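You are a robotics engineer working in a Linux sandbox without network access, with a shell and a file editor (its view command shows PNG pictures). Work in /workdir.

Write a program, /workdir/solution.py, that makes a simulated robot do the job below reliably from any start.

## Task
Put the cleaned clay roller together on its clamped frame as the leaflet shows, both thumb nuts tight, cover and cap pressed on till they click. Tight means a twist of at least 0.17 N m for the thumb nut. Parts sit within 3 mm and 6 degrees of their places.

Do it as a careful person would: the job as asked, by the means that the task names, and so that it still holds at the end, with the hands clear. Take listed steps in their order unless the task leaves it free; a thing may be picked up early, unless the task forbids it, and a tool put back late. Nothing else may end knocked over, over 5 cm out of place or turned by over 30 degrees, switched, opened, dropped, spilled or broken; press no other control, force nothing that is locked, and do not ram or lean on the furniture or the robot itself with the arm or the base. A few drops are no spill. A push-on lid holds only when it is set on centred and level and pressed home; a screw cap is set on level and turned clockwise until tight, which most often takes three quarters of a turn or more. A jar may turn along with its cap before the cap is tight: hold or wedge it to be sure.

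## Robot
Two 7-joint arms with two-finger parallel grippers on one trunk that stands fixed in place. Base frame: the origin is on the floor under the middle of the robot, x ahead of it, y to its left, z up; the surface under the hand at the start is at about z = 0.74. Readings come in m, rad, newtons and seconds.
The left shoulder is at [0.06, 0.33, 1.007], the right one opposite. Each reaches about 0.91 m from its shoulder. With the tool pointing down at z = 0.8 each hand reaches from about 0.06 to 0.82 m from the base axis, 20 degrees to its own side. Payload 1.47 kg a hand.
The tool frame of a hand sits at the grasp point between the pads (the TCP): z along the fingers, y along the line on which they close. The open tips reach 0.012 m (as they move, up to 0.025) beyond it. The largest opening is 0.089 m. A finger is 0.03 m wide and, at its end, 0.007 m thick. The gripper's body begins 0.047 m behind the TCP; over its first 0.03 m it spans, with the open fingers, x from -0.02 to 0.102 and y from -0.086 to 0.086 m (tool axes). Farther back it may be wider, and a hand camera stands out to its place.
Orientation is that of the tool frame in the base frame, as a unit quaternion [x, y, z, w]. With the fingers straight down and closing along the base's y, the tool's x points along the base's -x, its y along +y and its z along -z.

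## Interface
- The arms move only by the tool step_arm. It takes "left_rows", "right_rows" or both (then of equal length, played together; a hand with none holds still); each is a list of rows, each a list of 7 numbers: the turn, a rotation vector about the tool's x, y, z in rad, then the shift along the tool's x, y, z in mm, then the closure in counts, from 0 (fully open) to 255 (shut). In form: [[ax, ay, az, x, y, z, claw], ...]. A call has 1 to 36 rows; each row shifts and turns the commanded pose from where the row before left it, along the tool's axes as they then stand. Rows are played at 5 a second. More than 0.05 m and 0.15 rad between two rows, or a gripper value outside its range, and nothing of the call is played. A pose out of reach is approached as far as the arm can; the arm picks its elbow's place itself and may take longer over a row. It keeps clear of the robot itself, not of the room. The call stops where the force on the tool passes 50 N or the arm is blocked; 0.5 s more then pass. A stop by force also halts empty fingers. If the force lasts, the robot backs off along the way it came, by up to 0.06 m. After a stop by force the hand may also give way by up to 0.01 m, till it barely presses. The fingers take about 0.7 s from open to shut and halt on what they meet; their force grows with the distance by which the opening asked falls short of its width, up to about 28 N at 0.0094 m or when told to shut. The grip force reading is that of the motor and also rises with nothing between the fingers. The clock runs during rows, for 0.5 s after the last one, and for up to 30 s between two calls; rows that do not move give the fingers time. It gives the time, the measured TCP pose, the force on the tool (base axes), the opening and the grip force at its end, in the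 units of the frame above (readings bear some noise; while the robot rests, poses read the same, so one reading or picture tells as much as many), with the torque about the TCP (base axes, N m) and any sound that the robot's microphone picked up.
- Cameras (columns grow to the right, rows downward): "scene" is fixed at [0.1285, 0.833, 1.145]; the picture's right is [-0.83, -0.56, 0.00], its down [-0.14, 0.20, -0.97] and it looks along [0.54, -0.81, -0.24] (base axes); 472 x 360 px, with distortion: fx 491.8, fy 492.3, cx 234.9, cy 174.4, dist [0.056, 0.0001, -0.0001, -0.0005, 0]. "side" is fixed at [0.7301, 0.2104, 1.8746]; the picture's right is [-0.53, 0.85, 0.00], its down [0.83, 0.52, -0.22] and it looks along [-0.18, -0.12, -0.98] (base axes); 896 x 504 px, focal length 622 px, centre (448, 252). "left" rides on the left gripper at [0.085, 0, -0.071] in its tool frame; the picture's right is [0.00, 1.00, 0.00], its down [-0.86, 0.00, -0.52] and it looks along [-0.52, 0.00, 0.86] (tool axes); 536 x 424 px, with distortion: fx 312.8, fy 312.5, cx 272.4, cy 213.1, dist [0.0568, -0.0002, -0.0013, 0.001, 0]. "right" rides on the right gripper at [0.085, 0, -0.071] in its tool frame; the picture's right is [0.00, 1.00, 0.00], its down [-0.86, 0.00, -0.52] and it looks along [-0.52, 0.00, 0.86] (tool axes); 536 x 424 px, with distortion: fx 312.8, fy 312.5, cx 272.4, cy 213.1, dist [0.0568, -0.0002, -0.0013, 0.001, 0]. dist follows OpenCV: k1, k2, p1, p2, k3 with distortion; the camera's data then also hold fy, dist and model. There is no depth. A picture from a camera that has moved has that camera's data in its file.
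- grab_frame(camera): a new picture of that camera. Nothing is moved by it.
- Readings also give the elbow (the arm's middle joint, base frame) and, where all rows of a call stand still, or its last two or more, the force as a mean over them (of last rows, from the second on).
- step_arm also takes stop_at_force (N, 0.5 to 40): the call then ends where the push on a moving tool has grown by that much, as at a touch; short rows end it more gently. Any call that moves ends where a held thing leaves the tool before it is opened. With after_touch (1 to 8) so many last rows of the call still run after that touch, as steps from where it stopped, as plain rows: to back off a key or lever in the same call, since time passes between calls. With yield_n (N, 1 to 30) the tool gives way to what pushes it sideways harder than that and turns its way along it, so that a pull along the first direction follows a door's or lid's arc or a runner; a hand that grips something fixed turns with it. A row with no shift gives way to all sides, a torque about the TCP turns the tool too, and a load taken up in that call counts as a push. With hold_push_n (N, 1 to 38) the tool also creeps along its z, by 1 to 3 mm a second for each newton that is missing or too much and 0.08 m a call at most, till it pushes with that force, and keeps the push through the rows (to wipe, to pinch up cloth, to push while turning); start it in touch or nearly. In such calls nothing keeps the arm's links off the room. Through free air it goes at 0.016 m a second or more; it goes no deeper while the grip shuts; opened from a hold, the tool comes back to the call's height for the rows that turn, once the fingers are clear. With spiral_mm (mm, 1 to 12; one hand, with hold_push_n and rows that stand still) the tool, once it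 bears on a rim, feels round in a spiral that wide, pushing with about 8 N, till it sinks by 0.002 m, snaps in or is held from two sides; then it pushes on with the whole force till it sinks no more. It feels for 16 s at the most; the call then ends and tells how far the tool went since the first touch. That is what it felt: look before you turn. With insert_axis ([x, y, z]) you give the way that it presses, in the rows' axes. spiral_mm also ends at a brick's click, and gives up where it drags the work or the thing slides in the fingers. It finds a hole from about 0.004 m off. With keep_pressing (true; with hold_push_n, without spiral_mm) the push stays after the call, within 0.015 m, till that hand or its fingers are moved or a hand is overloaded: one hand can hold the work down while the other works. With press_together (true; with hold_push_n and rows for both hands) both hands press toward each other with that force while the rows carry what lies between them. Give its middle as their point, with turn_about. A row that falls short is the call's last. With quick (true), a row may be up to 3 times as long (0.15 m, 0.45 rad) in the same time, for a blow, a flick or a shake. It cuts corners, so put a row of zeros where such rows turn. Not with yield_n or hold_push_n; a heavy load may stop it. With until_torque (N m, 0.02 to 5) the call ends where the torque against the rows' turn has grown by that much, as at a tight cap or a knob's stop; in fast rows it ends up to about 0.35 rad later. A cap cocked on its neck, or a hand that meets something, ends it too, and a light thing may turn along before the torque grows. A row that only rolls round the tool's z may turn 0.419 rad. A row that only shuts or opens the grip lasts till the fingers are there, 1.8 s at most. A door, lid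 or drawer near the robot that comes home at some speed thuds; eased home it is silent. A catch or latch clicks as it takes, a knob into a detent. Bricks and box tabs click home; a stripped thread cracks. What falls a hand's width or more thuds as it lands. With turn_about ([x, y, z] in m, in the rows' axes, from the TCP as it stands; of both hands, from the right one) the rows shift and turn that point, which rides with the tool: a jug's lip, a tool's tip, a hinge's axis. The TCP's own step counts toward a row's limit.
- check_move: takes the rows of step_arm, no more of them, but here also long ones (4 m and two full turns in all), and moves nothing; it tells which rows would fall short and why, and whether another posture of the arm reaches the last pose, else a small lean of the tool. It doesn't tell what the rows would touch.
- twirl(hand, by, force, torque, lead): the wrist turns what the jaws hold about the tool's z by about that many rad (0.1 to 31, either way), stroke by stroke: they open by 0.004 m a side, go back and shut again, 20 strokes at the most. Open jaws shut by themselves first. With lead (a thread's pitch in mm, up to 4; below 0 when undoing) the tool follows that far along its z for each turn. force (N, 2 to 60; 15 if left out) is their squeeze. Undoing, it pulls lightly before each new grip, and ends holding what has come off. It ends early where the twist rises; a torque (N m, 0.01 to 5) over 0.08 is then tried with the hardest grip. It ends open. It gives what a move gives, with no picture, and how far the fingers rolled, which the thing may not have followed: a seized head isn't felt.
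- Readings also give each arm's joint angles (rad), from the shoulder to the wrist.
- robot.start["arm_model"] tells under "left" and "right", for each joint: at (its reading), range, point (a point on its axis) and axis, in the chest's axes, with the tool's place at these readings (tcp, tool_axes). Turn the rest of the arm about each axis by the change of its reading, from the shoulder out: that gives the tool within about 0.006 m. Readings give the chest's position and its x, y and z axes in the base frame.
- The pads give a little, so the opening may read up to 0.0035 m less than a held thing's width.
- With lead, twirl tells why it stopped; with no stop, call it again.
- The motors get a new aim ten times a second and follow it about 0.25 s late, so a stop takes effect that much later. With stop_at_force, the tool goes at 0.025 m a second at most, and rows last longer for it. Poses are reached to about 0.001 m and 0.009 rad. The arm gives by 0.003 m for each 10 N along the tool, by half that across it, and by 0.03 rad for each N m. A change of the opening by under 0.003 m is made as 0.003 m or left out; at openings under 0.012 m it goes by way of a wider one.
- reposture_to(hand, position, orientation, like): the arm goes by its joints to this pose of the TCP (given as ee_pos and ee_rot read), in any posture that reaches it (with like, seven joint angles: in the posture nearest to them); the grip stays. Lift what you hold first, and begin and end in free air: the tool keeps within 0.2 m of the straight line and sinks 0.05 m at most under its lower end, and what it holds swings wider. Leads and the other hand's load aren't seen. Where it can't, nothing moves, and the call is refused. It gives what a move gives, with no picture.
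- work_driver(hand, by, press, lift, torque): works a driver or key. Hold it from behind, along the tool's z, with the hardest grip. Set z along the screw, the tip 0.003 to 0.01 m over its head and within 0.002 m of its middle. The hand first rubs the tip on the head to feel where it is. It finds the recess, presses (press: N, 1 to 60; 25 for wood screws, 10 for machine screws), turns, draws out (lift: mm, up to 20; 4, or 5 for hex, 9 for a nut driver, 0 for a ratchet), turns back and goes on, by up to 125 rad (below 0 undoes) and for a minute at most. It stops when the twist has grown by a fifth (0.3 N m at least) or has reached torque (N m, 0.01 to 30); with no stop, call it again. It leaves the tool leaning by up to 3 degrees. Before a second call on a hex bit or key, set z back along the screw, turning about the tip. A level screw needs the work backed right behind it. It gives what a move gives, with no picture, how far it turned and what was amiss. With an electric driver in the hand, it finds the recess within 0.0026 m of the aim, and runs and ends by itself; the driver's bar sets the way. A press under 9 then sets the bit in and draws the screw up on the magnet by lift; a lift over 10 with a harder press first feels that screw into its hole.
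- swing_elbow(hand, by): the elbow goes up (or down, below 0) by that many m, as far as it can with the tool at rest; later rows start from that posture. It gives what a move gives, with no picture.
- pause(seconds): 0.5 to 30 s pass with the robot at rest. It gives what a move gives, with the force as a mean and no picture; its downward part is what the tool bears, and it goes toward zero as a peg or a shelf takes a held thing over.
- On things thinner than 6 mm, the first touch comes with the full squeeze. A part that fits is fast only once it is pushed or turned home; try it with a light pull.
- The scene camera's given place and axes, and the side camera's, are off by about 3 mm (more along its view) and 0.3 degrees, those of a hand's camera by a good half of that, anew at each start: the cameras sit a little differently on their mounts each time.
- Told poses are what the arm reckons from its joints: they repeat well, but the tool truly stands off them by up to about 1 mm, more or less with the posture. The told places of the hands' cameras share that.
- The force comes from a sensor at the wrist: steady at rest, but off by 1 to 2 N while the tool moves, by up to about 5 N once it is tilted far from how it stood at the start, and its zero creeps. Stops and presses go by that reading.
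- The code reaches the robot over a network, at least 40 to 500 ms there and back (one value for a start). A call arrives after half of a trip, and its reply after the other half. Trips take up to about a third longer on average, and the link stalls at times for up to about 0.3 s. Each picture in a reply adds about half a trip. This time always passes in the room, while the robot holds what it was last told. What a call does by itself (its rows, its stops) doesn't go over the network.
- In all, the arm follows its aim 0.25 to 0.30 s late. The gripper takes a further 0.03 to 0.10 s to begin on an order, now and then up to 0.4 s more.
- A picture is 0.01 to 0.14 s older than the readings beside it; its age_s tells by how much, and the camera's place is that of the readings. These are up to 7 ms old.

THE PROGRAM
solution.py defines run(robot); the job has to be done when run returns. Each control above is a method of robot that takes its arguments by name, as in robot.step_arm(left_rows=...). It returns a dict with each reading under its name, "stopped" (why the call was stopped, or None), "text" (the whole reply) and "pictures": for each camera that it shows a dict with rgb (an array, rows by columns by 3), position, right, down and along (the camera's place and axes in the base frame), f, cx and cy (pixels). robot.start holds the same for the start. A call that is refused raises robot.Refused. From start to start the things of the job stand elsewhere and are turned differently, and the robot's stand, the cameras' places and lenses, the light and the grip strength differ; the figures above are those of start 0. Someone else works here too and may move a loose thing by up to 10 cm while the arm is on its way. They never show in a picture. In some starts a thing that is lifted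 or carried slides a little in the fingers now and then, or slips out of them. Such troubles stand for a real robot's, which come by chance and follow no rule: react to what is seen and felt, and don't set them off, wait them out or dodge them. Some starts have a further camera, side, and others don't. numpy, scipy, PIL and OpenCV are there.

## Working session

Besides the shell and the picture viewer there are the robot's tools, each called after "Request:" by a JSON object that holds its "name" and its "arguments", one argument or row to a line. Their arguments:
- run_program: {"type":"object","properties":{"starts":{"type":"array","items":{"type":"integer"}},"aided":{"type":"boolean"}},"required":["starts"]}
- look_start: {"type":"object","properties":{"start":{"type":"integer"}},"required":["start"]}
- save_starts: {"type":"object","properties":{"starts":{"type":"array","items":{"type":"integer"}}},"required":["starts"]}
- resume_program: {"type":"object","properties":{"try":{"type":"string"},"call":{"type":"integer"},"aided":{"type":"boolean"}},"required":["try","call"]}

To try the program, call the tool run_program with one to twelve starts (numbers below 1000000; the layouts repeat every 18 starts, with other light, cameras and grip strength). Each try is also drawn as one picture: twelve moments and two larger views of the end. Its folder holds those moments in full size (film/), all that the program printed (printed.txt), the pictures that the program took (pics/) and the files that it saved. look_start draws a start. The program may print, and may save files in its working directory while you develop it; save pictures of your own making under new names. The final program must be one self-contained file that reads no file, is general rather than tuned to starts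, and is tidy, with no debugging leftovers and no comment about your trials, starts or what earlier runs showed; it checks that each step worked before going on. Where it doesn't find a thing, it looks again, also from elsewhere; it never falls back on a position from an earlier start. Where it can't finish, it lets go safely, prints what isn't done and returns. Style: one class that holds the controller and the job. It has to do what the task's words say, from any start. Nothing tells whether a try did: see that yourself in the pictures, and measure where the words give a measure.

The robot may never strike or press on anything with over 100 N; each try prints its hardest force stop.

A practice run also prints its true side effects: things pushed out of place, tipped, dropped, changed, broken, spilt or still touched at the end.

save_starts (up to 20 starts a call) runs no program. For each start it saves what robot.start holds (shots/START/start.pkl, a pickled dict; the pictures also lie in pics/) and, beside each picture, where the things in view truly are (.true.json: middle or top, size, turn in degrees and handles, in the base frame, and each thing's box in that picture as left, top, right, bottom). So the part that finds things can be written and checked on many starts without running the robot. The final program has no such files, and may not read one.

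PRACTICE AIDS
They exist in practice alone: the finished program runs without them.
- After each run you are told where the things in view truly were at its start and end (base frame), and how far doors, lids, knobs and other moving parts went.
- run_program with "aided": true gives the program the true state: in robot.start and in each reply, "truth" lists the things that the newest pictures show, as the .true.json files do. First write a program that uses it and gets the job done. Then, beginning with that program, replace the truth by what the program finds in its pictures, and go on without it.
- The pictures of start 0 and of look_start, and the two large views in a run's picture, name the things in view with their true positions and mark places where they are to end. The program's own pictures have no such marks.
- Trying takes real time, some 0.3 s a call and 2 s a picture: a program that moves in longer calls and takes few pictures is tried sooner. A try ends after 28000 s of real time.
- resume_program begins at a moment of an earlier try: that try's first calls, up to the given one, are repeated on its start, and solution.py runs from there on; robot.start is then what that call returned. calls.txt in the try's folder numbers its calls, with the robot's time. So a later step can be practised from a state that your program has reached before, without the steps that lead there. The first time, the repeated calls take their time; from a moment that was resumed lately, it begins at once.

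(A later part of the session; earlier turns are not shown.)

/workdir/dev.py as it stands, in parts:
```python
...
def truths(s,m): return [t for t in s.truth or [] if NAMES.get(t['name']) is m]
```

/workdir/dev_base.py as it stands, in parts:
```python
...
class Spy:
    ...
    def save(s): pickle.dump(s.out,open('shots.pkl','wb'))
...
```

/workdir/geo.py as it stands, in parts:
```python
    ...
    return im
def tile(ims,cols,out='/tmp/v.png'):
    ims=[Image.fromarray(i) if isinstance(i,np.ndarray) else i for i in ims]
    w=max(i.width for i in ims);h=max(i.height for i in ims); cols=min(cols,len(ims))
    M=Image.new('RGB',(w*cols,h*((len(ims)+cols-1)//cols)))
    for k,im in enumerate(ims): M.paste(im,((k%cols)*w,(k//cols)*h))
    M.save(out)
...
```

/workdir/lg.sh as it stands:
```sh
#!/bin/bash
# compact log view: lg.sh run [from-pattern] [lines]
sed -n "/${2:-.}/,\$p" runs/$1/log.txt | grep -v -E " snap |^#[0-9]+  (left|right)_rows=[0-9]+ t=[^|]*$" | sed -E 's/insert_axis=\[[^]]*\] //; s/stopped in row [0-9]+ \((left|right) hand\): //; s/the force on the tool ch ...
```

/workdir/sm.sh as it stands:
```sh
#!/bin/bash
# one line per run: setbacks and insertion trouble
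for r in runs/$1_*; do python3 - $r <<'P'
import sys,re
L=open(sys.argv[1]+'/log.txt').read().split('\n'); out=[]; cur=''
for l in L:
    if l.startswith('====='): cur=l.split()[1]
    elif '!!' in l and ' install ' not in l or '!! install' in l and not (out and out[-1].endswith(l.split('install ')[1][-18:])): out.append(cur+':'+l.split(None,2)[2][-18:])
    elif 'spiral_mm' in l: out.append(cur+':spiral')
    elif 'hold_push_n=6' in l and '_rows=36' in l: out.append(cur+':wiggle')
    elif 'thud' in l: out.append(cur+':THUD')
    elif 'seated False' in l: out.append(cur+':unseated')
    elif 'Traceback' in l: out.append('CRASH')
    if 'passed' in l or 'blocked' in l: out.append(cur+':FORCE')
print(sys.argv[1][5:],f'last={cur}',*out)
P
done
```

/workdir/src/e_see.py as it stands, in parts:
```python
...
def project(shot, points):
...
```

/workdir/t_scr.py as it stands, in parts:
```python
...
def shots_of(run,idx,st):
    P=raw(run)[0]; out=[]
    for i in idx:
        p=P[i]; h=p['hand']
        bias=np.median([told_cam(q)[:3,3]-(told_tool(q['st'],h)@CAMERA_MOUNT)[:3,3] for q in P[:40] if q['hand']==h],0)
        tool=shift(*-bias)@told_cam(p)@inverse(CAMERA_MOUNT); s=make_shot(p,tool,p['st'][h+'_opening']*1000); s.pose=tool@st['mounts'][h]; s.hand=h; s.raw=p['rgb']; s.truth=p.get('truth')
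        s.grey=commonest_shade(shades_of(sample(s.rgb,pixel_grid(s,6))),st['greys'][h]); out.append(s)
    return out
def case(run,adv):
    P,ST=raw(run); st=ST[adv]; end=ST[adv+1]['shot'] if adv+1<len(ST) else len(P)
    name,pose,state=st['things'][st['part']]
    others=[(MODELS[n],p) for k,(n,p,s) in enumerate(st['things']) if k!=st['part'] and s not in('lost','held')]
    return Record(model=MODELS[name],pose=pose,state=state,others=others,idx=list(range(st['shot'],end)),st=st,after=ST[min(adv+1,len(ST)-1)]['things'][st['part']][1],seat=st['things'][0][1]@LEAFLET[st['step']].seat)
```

```bash
cd /workdir && cat t_scr.py t_mo.py dev.py; ./sm.sh 019; ./lg.sh 019_start43 "INJECT" 400 | grep -v -E "weigh|examine" | head -90
```

```text
from dev import *
import time,sys
_cache={}
def raw(run):
    if run not in _cache:
        _cache.clear(); _cache[run]=(pickle.load(open(f'/workdir/runs/{run}/shots.pkl','rb')),pickle.load(open(f'/workdir/runs/{run}/states.pkl','rb')))
    return _cache[run]
MODELS={m.name:m for m in (FRAME,BOARD,SHEET,*[s.model for s in LEAFLET])}
def shots_of(run,idx,st):
    P=raw(run)[0]; out=[]
    for i in idx:
        p=P[i]; h=p['hand']
        bias=np.median([told_cam(q)[:3,3]-(told_tool(q['st'],h)@CAMERA_MOUNT)[:3,3] for q in P[:40] if q['hand']==h],0)
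        tool=shift(*-bias)@told_cam(p)@inverse(CAMERA_MOUNT); s=make_shot(p,tool,p['st'][h+'_opening']*1000); s.pose=tool@st['mounts'][h]; s.hand=h; s.raw=p['rgb']; s.truth=p.get('truth')
        s.grey=commonest_shade(shades_of(sample(s.rgb,pixel_grid(s,6))),st['greys'][h]); out.append(s)
    return out
def case(run,adv):
    P,ST=raw(run); st=ST[adv]; end=ST[adv+1]['shot'] if adv+1<len(ST) else len(P)
    name,pose,state=st['things'][st['part']]
    others=[(MODELS[n],p) for k,(n,p,s) in enumerate(st['things']) if k!=st['part'] and s not in('lost','held')]
    return Record(model=MODELS[name],pose=pose,state=state,others=others,idx=list(range(st['shot'],end)),st=st,after=ST[min(adv+1,len(ST)-1)]['things'][st['part']][1],seat=st['things'][0][1]@LEAFLET[st['step']].seat)
from t_scr import *
cases=[a.split(':') for a in sys.argv[2:]]
for run,adv in cases[int(sys.argv[1])::2]:
    adv=int(adv); c=case(run,adv); S=shots_of(run,c.idx[-3:],c.st); M=c.model; t0=time.time()
    g=c.pose
    if c.state=='lost':
        L=open(f'runs/{run}/log.txt').read().split(f' adv {adv} ')[1]; import re
        p=np.array(re.search(r'found [a-z ]+\[([^]]*)\]',L)[1].split(),float); g=shift(*p[:2],0)@resting(M,UPRIGHT if M.radius<50 else LYING)
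    sc,P=make_out(M,g,[c.seat],S,c.others); C=apply(P,M.centre)
    t=min(truths(S[-1],M),key=lambda t:np.linalg.norm(np.array(t['centre'])*1000-C),default=None)
    print(run,adv,M.name,round(sc,2),round(lean(P)),*([(C-np.array(t['centre'])*1000).round(1),t['tilt']] if t else []),f'{time.time()-t0:.0f}s',flush=True)
import glob,pickle,os
_here=os.path.dirname(os.path.abspath(__file__))
exec(''.join(open(f).read() for f in sorted(glob.glob(_here+'/src/*.py'))))
from PIL import Image, ImageDraw
from geo import tile
def told_cam(p):
    T=shift(*np.array(p['position'])*1000); T[:3,:3]=Rotation.from_matrix(np.array([p['right'],p['down'],p['along']]).T).as_matrix(); return T
def told_tool(st,h):
    T=shift(*np.array(st[h+'_ee_pos'])*1000); T[:3,:3]=Rotation.from_quat(st[h+'_ee_rot']).as_matrix(); return T
def loadshots(run,mounts=None):
    out=[]; P=pickle.load(open(f'{_here}/runs/{run}/shots.pkl','rb')); bias={}
    if mounts is None and os.path.exists(f'{_here}/runs/{run}/mounts.pkl'): mounts=pickle.load(open(f'{_here}/runs/{run}/mounts.pkl','rb'))
    for h in ('left','right'):
        d=[told_cam(p)[:3,3]-(told_tool(p['st'],h)@CAMERA_MOUNT)[:3,3] for p in P if p['hand']==h]
        if d: bias[h]=np.median(d,0)
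    for p in P:
        h=p['hand']; tool=shift(*-bias[h])@told_cam(p)@inverse(CAMERA_MOUNT)
        s=make_shot(p,tool,p['st'][h+'_opening']*1000); s.pose=tool@(mounts[h] if mounts else CAMERA_MOUNT); s.hand=h; s.tag=p['tag']; s.raw=p['rgb']; s.st=p['st']; s.truth=p.get('truth'); out.append(s)
    return out
def overlay(shot,items,size=440,pad=1.15,gamma=0.75,label='',full=False,dots=True):
    pts=[]
    for model,pose in items:
        p,d,_,o=in_sight(facing_edges,model,pose,shot,[(m,q) for m,q in items if q is not pose]); pts.append((project(shot,apply(pose,p)),o))
    allp=np.concatenate([p for p,_ in pts]) if pts else np.zeros((0,2))
    if full or len(allp)==0: c=np.array([268,212]); half=268
    else: c=(allp.min(0)+allp.max(0))/2; half=max((allp.max(0)-allp.min(0)).max()/2*pad+4,20)
    k=size/(2*half); A=np.array([[k,0,size/2-k*c[0]],[0,k,size/2-k*c[1]]])
    raw=shot.raw if hasattr(shot,'raw') else shot.rgb
    im=cv2.warpAffine((255*(raw/255.)**gamma).astype(np.uint8),A,(size,size),flags=cv2.INTER_CUBIC)
    if dots:
      for p,o in pts:
        for q,oo in zip(p@A[:,:2].T+A[:,2],o): cv2.circle(im,(int(q[0]*16),int(q[1]*16)),12,(0,255,0) if oo else (0,160,255),-1,cv2.LINE_AA,4)
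    cv2.putText(im,label,(3,12),0,0.42,(255,255,0),1,cv2.LINE_AA)
    return im
NAMES={'roller bush':BUSH,'long roller':LONG_ROLLER,'short roller':SHORT_ROLLER,'spacer tube':TUBE,'roller side plate':PLATE,'thumb nut':NUT,'roller gear':GEAR,'gear cover':COVER,'roller hand crank':CRANK,'shaft cap':CAP,'roller parts board':BOARD}
def load(run):
    f=f'{_here}/runs/{run}/mounts.pkl'; S=loadshots(run)
    if not os.path.exists(f):
        pickle.dump({h:calibrate([s for s in S[:10] if s.hand==h]) for h in HANDS},open(f,'wb')); S=loadshots(run)
    for h in HANDS:
        mid=map_points(TABLE)[57:200:2,200:400:2].reshape(-1,3)
        sh=np.concatenate([shades_of(sample(s.rgb,project(s,mid[in_view(s,mid)]))) for s in S[:10] if s.hand==h]); g=commonest_shade(sh,np.median(sh,0))
        for s in S:
            if s.hand==h: s.grey=commonest_shade(shades_of(sample(s.rgb,pixel_grid(s,6))),g)
    return S
def tpose(t):
    m=NAMES[t['name']]
    return shift(*np.array(t['centre'])*1000)@turn(Z,t['yaw'])@turn(X,180 if t['tilt']>170 else 0)@shift(*-m.centre)
def truths(s,m): return [t for t in s.truth or [] if NAMES.get(t['name']) is m]
019_start37 last=13 0:THUD 0:it has slipped out 0:it has slipped out 7:THUD 7:it has slipped out 7:it has slipped out 8:it has slipped out 8:it has slipped out 10:THUD 10:it has slipped out 10:it has slipped out 11:it has slipped out 11:it has slipped out 12:it has slipped out 12:it has slipped out 13:it has slipped out 13:it has slipped out
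019_start39 last=13 0:THUD 0:it has slipped out 0:it has slipped out 1:it has slipped out 1:it has slipped out 3:spiral 4:spiral 7:it has slipped out 7:it has slipped out 7:it has slipped out 7:it has slipped out 7:THUD 7:it has slipped out 7:it has slipped out 7:k does not show it 8:it has slipped out 8:it has slipped out 8: where it was seen 8: where it was seen 9:THUD 9:it has slipped out 9:it has slipped out 9:spiral 10: where it was seen 10: where it was seen 11:it has slipped out 11:it has slipped out 12:THUD 12:it has slipped out 12:it has slipped out 12:k does not show it 12:it has slipped out 12:it has slipped out 13:it has slipped out 13:it has slipped out
019_start40 last=13 8:it has slipped out 8:it has slipped out 9:it has slipped out 9:it has slipped out 13:THUD 13:it has slipped out 13:it has slipped out
019_start41 last=11 7:THUD 7:it has slipped out 7:it has slipped out 9:spiral 9:wiggle 10:spiral 11:THUD 11:it has slipped out 11:it has slipped out 11:spiral 11:wiggle 11:spiral 11:wiggle 11:spiral 11:wiggle 11:spiral 11:wiggle 11:spiral 11:wiggle 11:spiral 11:wiggle 11:it does not go in 11:spiral 11:wiggle 11:spiral 11:wiggle 11:spiral 11:wiggle 11:spiral 11:wiggle 11:spiral 11:wiggle 11:spiral 11:wiggle 11:it does not go in 11:it has slipped out 11:it has slipped out 11:spiral 11:wiggle 11:spiral 11:wiggle 11:spiral 11:wiggle 11:spiral 11:wiggle 11:spiral 11:wiggle 11:spiral 11:wiggle 11:it does not go in
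019_start43 last=2 0: where it was seen 0: where it was seen 2:it has slipped out 2:it has slipped out 2:it does not go in 2:spiral 2:k does not show it 2:k does not show it 2:k does not show it 2:k does not show it 2:k does not show it 2:k does not show it
019_start49 last=3 3:THUD 3:it has slipped out 3:it has slipped out 3:none 3:it is out of reach 3:it is out of reach 3:k does not show it 3:spiral 3:wiggle 3:spiral 3:wiggle 3:spiral 3:wiggle 3:spiral 3:wiggle 3:unseated 3:ot seem to be home 3:k does not show it 3:k does not show it 3:it does not go in 3:k does not show it 3:spiral 3:wiggle 3:spiral 3:wiggle 3:no way leads there 3:no way leads there 3:none 3:it is out of reach 3:it is out of reach
019_start50 last=3 1:spiral 2:it has slipped out 2:it has slipped out 2:k does not show it 2:k does not show it 2:none 2:it is out of reach 2:it is out of reach 2:k does not show it 2:k does not show it 2:none 2:it is out of reach 2:it is out of reach 2:k does not show it 2:k does not show it 3:it has slipped out 3:it has slipped out 3:k does not show it 3:k does not show it 3:k does not show it 3:k does not show it 3:k does not show it 3:k does not show it 3:k does not show it 3:k does not show it 3:k does not show it
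019_start51 last=6 3:spiral 3:unseated 3:ot seem to be home 4:it has slipped out 4:it has slipped out 6:it has slipped out 6:it has slipped out 6:spiral
019_start52 last=6 2:it has slipped out 2:it has slipped out 2:spiral 2:wiggle 2:unseated 2:ot seem to be home 2:k does not show it 2:it does not go in 3:THUD 3:it has slipped out 3:it has slipped out 3:k does not show it 3:none 3:it is out of reach 3:it is out of reach 3:spiral 3:it does not go in 3:k does not show it 3:none 3:it is out of reach 3:it is out of reach 3:none 3:it is out of reach 3:it is out of reach 3:none 3:it is out of reach 3:it is out of reach 3:k does not show it 3:spiral 3:spiral 3:it does not go in 3:spiral 3:wiggle 3:spiral 3:wiggle 3:THUD 5:it has slipped out 5:it has slipped out 6: where it was seen 6: where it was seen 6:it has slipped out 6:it has slipped out
019_start53 last=8 6:spiral 7:THUD 7:it has slipped out 7:it has slipped out 7:stopped on its way 7:FORCE 7:stopped on its way 8:it has slipped out 8:it has slipped out 8:k does not show it 8:none 8:it is out of reach 8:it is out of reach 8:k does not show it 8:none 8:it is out of reach 8:it is out of reach 8:k does not show it 8:k does not show it 8:none 8:it is out of reach 8:it is out of reach 8:k does not show it 8:k does not show it 8:k does not show it 8:k does not show it 8:k does not show it 8:k does not show it 8:k does not show it 8:k does not show it 8:k does not show it 8:k does not show it 8:k does not show it 8:none 8:it is out of reach 8:it is out of reach 8:none 8:it is out of reach 8:it is out of reach 8:none 8:it is out of reach 8:it is out of reach 8:k does not show it 8:k does not show it 8:none 8:it is out of reach 8:it is out of reach 8:k does not show it
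 INJECT drop at [408.38 81.77 917.24]
 !! inspect_load it has slipped out
 !! carry it has slipped out
 !! install it has slipped out
===== 2 long roller lost t 381.9 adv 7 03:02
 found long roller [421.25 131.12 760.77] ERR [ 1.36 -0.02 -8.33] yaw 23.1 lean 94.9 true tilt 103 foot -11 8s
 scrutiny long roller certain [424.26 48.38 762.18] ERR [1.26 0.38 0.18] yaw 24.8 lean 102.5 true tilt 103 foot -11 41s
===== 2 long roller certain t 410.9 adv 8 03:02
 plan right 8.3 final w 22 tilt [59, 45] yaw [113, -75] tip [-0.7 2.7 93.7] 1s
 recheck ERR [0.71 0.17 0.22] yaw 25.1 lean 102.6 true tilt 103 foot -11
#191 r8 saf=7 t=442.4 [419.9 16.2 800.5] F [-0.3, 3.1, -0.1] w 31.6
 recheck ERR [ 0.76 -0.03 0.27] yaw 25.2 lean 102.6 true tilt 103 foot -11
#197 r10 saf=7.0 t=452.2 [420.5 16.1 775.8] F [-0.4, 3.2, 0.1] w 31.6
 lower left 0.4
 fit long roller 0.62 d[0.16 0.04 0.01] w[-0.75 0.32 -0.49]
 inhand ERR [-0.67 -0.36 0.12] yaw 25.0 lean 103.1 true tilt 103 foot -10
 fit long roller 0.11 d[-0.01 -0.02 0.34] w[ 0.04 0.14 -0.74]
 fit long roller 0.28 d[-0.01 -0.14 -0.56] w[-0.12 0.25 -2.92]
 inhand ERR [ 5.9 -19.66 -5.22] yaw 25.4 lean 14.3 true tilt 47 foot 81
 fit frame 0.76 d[ 0.54 -0.11 -0.11] w[-0. -0.01 0.03]
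#207 r12 saf=7.0 t=474.5 [ 487.2 -125.4 862.5] F [-0.3, 2.7, -2.4] w 21.6
 lower left 0.8
 fit long roller 0.16 d[ 0.04 0.05 -0.19] w[ 0.14 -0.76 1.54]
 fit long roller 0.20 d[-0.04 -0.02 0.61] w[-0.02 0.24 -1.6 ]
 inhand ERR [ 5.12 -16.31 -6.83] yaw 27.3 lean 0.6 true tilt 48 foot 82
 fit frame 0.70 d[ 0.63 -0.18 -0.12] w[-0.01 -0.02 0.03]
#212 r12 saf=7.0 t=482.4 [ 486.2 -124.7 861.9] F [-0.4, 2.6, -2.5] w 21.6
 lower left 0.0
 fit long roller 0.15 d[ 0.01 0.01 -0.17] w[ 0. -0.14 0.18]
 fit long roller 0.20 d[-0.03 0.06 0.8 ] w[-0.07 0.48 0.53]
 inhand ERR [ 4.45 -15.79 -6.75] yaw 27.0 lean 0.3 true tilt 47 foot 81
 fit frame 0.70 d[ 0.53 -0.04 -0.1 ] w[-0.01 -0.01 0.02]
#218 r12 saf=7.0 t=491.8 [ 486. -124.8 862.7] F [-0.2, 2.8, -2.5] w 21.6
 lower left 0.6
 !! install it does not go in
 fit long roller 0.15 d[-0.01 0.01 -0.1 ] w[-1.06 0.07 -0.65]
 fit long roller 0.10 d[0.07 0.03 0.43] w[ 1.12 -0.2 -0.43]
 inhand ERR [-6.29 3.74 18.44] yaw 34.9 lean 103.2 true tilt 54 foot -8
#227 r11 saf=4 t=513.1 [421.1 19.5 788.8] F [-0.1, 2.5, -3.5] w 21.6 | TOUCH
 lower left 17.1
#228 r3 hold_push_n=10 spiral_mm=6 t=516.6 [417.9 17.4 774.3] F [0.2, 2.7, -1.9] w 21.6 | the right tool went since the first touch: [-0.0026, -0.0032, -0.0114] it sank and bears again, or is held from two sides
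#229 r4 saf=4 t=517.5 [417.5 17.5 774.3] F [-0.3, 3.0, -2.7] w 21.6 | TOUCH
 lower left 2.6
===== 2 long roller doubtful t 521.2 adv 9 03:05
 !! scrutinise a closer look does not show it
===== 2 long roller lost t 560.2 adv 10 03:06
#263 reposture_to t=606.6 [ 430. 620.1 1059.6] F [-0.2, 0.6, -0.2] w 32.0 q [-30, -2, -8, 104, 0, 78, 0]
 found long roller [314.75 348.69 746.3 ] ERR [-83.72 225.06 12.42] yaw 19.0 lean 78.2 true tilt 90 foot -4 88s
 !! scrutinise a closer look does not show it
===== 2 long roller lost t 672.5 adv 11 03:08
 found long roller [302.15 360.3 780.05] ERR [-90.99 236.96 22.76] yaw 21.3 lean 94.3 true tilt 90 foot -4 88s
 !! scrutinise a closer look does not show it
===== 2 long roller lost t 776.6 adv 12 03:11
 found long roller [276.68 405.14 749.54] ERR [-110.69 284.28 3.72] yaw 26.1 lean 86.4 true tilt 90 foot -4 96s
 !! scrutinise a closer look does not show it
===== 2 long roller lost t 882.9 adv 13 03:13
#379 reposture_to t=917.6 [ 430.4 620. 1060.2] F [-0.7, 0.3, -1.2] w 32.0 q [-27, -2, -11, 104, -1, 78, 0]
 found long roller [291.21 377.82 756.79] ERR [-98.38 256.82 18.54] yaw 25.3 lean 81.2 true tilt 90 foot -4 151s
 !! scrutinise a closer look does not show it
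===== 2 long roller lost t 1058.9 adv 14 03:16
 found long roller [ 980.47 -286.51 749.26] ERR [ 478.25 -360.82 5.5 ] yaw 19.1 lean 85.0 true tilt 90 foot -4 155s
 !! scrutinise a closer look does not show it
===== 2 long roller lost t 1237.5 adv 15 03:19
ABORT hunts
```

```bash
cd /workdir && cat t_slips.py | head -40; ls runs | tr '\n' ' '; for r in runs/*; do if [ -f $r/log.txt ]; then n=$(grep -c "inspect_load it has slipped" $r/log.txt); i=$(grep -c INJECT $r/log.txt); l=$(grep -c "^=====" $r/log.txt); echo "$r slips $n inject $i advs $l"; fi; done | awk '$3>$5'
```

```text
from dev import *
import sys
for run in sys.argv[1:]:
    P=pickle.load(open(f'runs/{run}/shots.pkl','rb')); out=[]; prev=None; n=0
    for p in P:
        h=p['hand']; T=told_tool(p['st'],h); w=p['st'][h+'_opening']*1000; cur=None
        if p['st'][h+'_finger_force']>8 and w>3:
            c=[(np.linalg.norm(apply(inverse(T),np.array(t['centre'])*1000)-(0,0,20)),t) for t in p['truth'] or [] if t['name'] in NAMES and NAMES[t['name']].name==p['tag']]
            if c:
                t=min(c,key=lambda x:x[0])[1]; cur=(p['tag'],apply(inverse(T),np.array(t['centre'])*1000),t['tilt'],wrapped(t['yaw']-heading(T)),lean(T),h)
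                if prev and prev[0]==cur[0]:
                    n+=1; d=cur[1]-prev[1]
                    if np.linalg.norm(d)>1.8: out.append(f"{cur[0]}{d.round(1)} tilt{prev[2]}>{cur[2]}")
        prev=cur
    print(run,n,*out,flush=True)
002_start0 003_start0 005_start0 006_start0 007_start0 007_start24 007_start6 008_start0 008_start7 009_start9 010_start19 010_start20 010_start21 010_start22 010_start23 010_start26 010_start28 010_start29 011_start30 011_start31 011_start32 011_start33 011_start34 011_start35 011_start42 012_start7 013_start10 013_start17 013_start4 013_start7 014_start0 014_start17 014_start7 015_start0 015_start7 016_start0 016_start1 016_start10 016_start17 016_start2 016_start3 016_start4 016_start5 017_start1 017_start3 017_start5 018_start0 018_start10 018_start114 018_start116 018_start117 018_start119 018_start120 018_start2 019_start37 019_start39 019_start40 019_start41 019_start43 019_start49 019_start50 019_start51 019_start52 019_start53 runs/018_start10 slips 1 inject 0 advs 45
runs/018_start114 slips 5 inject 0 advs 57
runs/018_start116 slips 2 inject 0 advs 30
runs/019_start39 slips 11 inject 8 advs 44
runs/019_start41 slips 3 inject 2 advs 22
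```

```bash
cd /workdir && for r in runs/01[0-9]_*; do if [ -f $r/log.txt ]; then n=$(grep -c "slipped" $r/printed.txt); i=$(grep -c INJECT $r/log.txt); l=$(grep -c "^=====" $r/log.txt); echo -n "${r#runs/}:s$n/i$i/a$l  "; fi; done; echo; ls runs/019_start43; cat runs/018_start114/printed.txt | head -30; cat runs/018_start116/printed.txt | head;  cat runs/018_start10/printed.txt | head
```

```text
010_start19:s0/i0/a0  010_start20:s0/i0/a0  010_start21:s0/i0/a0  010_start22:s0/i0/a0  010_start23:s0/i0/a0  010_start26:s0/i0/a0  010_start28:s0/i0/a0  010_start29:s0/i0/a0  011_start30:s0/i0/a0  011_start31:s0/i0/a0  011_start32:s0/i0/a0  011_start33:s0/i0/a0  011_start34:s0/i0/a0  011_start35:s0/i0/a0  011_start42:s0/i0/a0  012_start7:s0/i0/a21  013_start10:s0/i0/a20  013_start17:s0/i0/a16  013_start4:s1/i0/a15  013_start7:s0/i0/a28  014_start0:s3/i0/a16  014_start17:s8/i0/a17  014_start7:s8/i0/a16  015_start0:s0/i0/a22  015_start7:s0/i0/a21  016_start0:s0/i0/a18  016_start1:s0/i0/a29  016_start10:s0/i0/a28  016_start17:s0/i0/a27  016_start2:s1/i0/a17  016_start3:s0/i0/a19  016_start4:s0/i0/a14  016_start5:s0/i0/a30  017_start1:s2/i2/a54  017_start3:s3/i3/a34  017_start5:s1/i1/a16  018_start0:s0/i0/a17  018_start10:s1/i0/a45  018_start114:s5/i0/a57  018_start116:s2/i0/a30  018_start117:s0/i0/a14  018_start119:s0/i0/a14  018_start120:s0/i0/a16  018_start2:s0/i0/a18  019_start37:s7/i7/a40  019_start39:s11/i8/a44  019_start40:s3/i3/a26  019_start41:s2/i2/a22  019_start43:s1/i1/a16  019_start49:s1/i1/a23  019_start50:s2/i2/a28  019_start51:s2/i2/a13  019_start52:s4/i4/a52  019_start53:s2/i2/a54  
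calls.txt
film
film.png
log.txt
pics
printed.txt
shots.pkl
solution.py
states.pkl
The short roller needs another try: it is not where it was seen.
The short roller needs another try: it has slipped out.
The thumb nut needs another try: it has slipped out.
The thumb nut needs another try: it has slipped out.
The gear needs another try: it is not where it was seen.
The gear needs another try: it has slipped out.
The gear needs another try: it has slipped out.
The gear needs another try: it lies otherwise than planned.
The gear needs another try: it lies otherwise than planned.
The gear needs another try: it lies otherwise than planned.
The gear needs another try: it lies otherwise than planned.
The gear needs another try: it lies otherwise than planned.
The gear needs another try: it lies otherwise than planned.
The gear needs another try: it lies otherwise than planned.
The gear needs another try: it lies otherwise than planned.
The gear needs another try: it lies otherwise than planned.
The gear needs another try: it lies otherwise than planned.
The gear needs another try: it lies otherwise than planned.
The gear needs another try: it lies otherwise than planned.
The gear needs another try: it lies otherwise than planned.
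The gear needs another try: it lies otherwise than planned.
The gear needs another try: it lies otherwise than planned.
The gear needs another try: it lies otherwise than planned.
The gear needs another try: it lies otherwise than planned.
The gear needs another try: it lies otherwise than planned.
The gear needs another try: it lies otherwise than planned.
The gear needs another try: it is not where it was seen.
The gear needs another try: it lies otherwise than planned.
The gear needs another try: it lies otherwise than planned.
Stopped: the gear could not be fitted. Not fitted: gear, gear, cover, crank, cap
The bush needs another try: the fingers missed it.
The bush needs another try: the fingers missed it.
The bush needs another try: it has slipped out.
The bush needs another try: it has slipped out.
The bush needs another try: a closer look does not show it.
The bush needs another try: a closer look does not show it.
The bush needs another try: a closer look does not show it.
The bush needs another try: a closer look does not show it.
The bush needs another try: a closer look does not show it.
The bush needs another try: it is out of reach.
The crank needs another try: it has slipped out.
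The crank needs another try: a closer look does not show it.
The crank needs another try: it is not where it was seen.
The crank needs another try: it lies otherwise than planned.
The crank needs another try: it is not where it was seen.
The crank needs another try: it is not where it was seen.
The clay roller is put together.
```

```bash
cd /workdir && cat > v_adv.py <<'E'
# v_adv.py run adv [first last]: pictures taken in that advance with the true places of that model marked
from t_scr import *
run,adv=sys.argv[1],int(sys.argv[2]); c=case(run,adv); idx=c.idx
if len(sys.argv)>3: idx=idx[int(sys.argv[3]):int(sys.argv[4]) if len(sys.argv)>4 else None]
S=shots_of(run,idx,c.st); ims=[]
for i,s in zip(idx,S):
    im=(255*(s.raw/255.)**0.8).astype(np.uint8).copy()
    for t in truths(s,c.model):
        p=project(s,np.array(t['centre'])*1000); cv2.circle(im,tuple(int(v) for v in p),4,(255,0,0),1)
    cv2.putText(im,f'{i} {s.hand}',(3,12),0,0.45,(255,255,0),1,cv2.LINE_AA); ims.append(im)
while len(ims)%3: ims.append(np.zeros_like(ims[0]))
Image.fromarray(np.vstack([np.hstack(ims[k:k+3]) for k in range(0,len(ims),3)])).save('/tmp/v.png')
E
export OMP_NUM_THREADS=1; python3 v_adv.py 019_start43 8
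```

```text
(no output)
```

View /tmp/v.png

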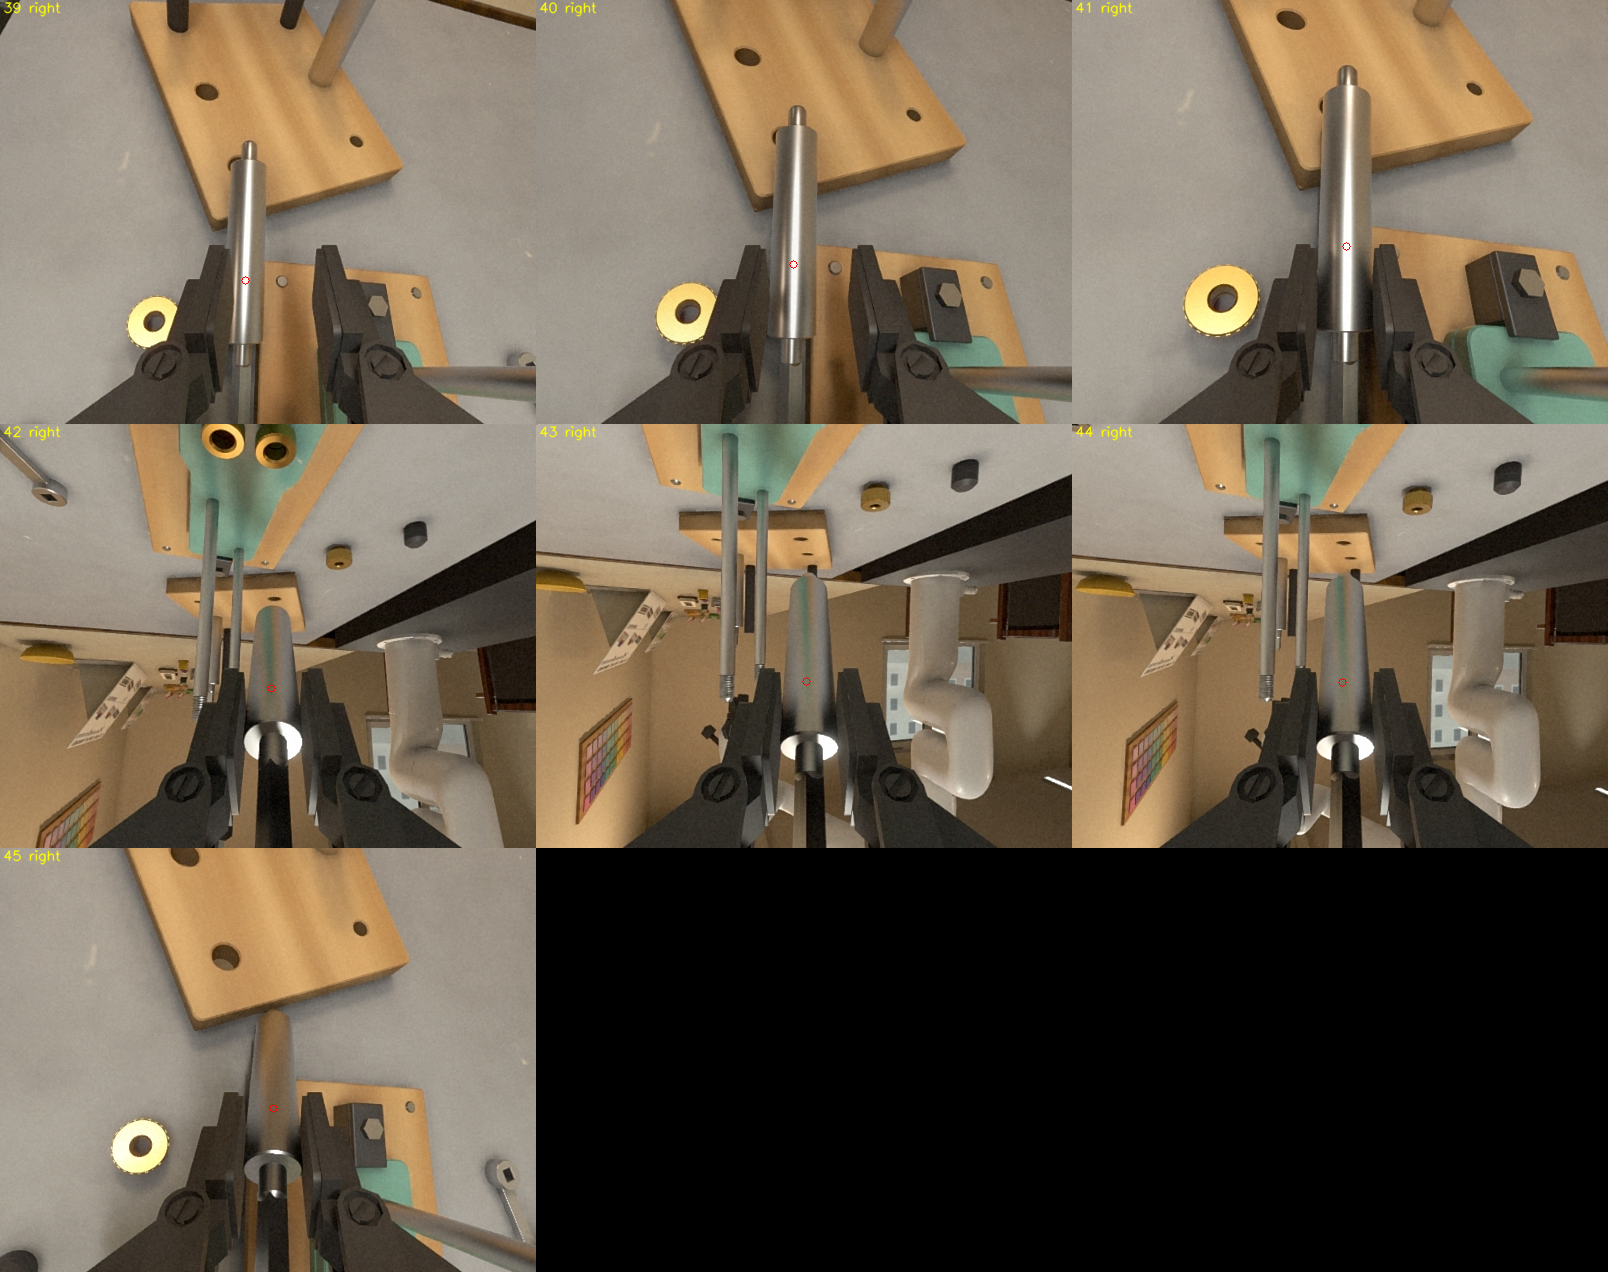

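```bash
cd /workdir && export OMP_NUM_THREADS=1; python3 v_adv.py 019_start43 9; cp /tmp/v.png /tmp/v1.png;  python3 v_adv.py 019_start43 10 0 6; python3 -c "
from PIL import Image
import numpy as np
Image.fromarray(np.vstack([np.array(Image.open(f)) for f in ('/tmp/v1.png','/tmp/v.png')])).save('/tmp/v.png')"; ./lg.sh 019_start43 "adv 9 " 30
```

```text
===== 2 long roller doubtful t 521.2 adv 9 03:05
 weigh 0.22 [420.93 45.23 754.97] yaw 3 lean 98
 weigh 0.16 [394.02 91.51 753.63] yaw -158 lean 95
 weigh 0.13 [479.62 137.19 756.74] yaw 120 lean 83
 weigh 0.12 [420.21 40.83 759.37] yaw -176 lean 81
 weigh 0.11 [ 477.25 -109.33 846.5 ] yaw -96 lean 0
 weigh 0.12 [421.44 47.95 746.58] yaw 1 lean 97
 weigh 0.14 [396.9 92.96 751.29] yaw -159 lean 94
 weigh 0.14 [479.23 139.75 751.61] yaw 123 lean 86
 weigh 0.13 [427.41 42.99 745.37] yaw 178 lean 85
 weigh 0.25 [426.06 45.74 747.79] yaw 3 lean 90
 weigh 0.16 [401.1 93.97 753.09] yaw -164 lean 95
 !! scrutinise a closer look does not show it
===== 2 long roller lost t 560.2 adv 10 03:06
#263 reposture_to t=606.6 [ 430. 620.1 1059.6] F [-0.2, 0.6, -0.2] w 32.0 q [-30, -2, -8, 104, 0, 78, 0]
 found long roller [314.75 348.69 746.3 ] ERR [-83.72 225.06 12.42] yaw 19.0 lean 78.2 true tilt 90 foot -4 88s
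 weigh 0.12 [262.24 194.07 751.88] yaw 179 lean 89
 weigh 0.08 [333.81 395.35 753.76] yaw -102 lean 88
 weigh 0.07 [333.49 218.33 754.4 ] yaw -173 lean 86
 weigh 0.06 [ 485.76 -112.3 846.5 ] yaw -101 lean 0
 weigh 0.07 [336.45 279.19 765.97] yaw 8 lean 87
 weigh 0.10 [254.82 190.85 740.88] yaw -175 lean 94
 weigh 0.07 [324.99 396.39 764.6 ] yaw -107 lean 84
 weigh 0.07 [334.17 284.68 768.14] yaw 10 lean 96
 weigh 0.05 [336.85 220.92 740.58] yaw -172 lean 85
 weigh 0.11 [255.7 191.5 741.52] yaw -174 lean 96
 weigh 0.08 [325.62 395.88 764.38] yaw -104 lean 84
 !! scrutinise a closer look does not show it
===== 2 long roller lost t 672.5 adv 11 03:08
 found long roller [302.15 360.3 780.05] ERR [-90.99 236.96 22.76] yaw 21.3 lean 94.3 true tilt 90 foot -4 88s
```

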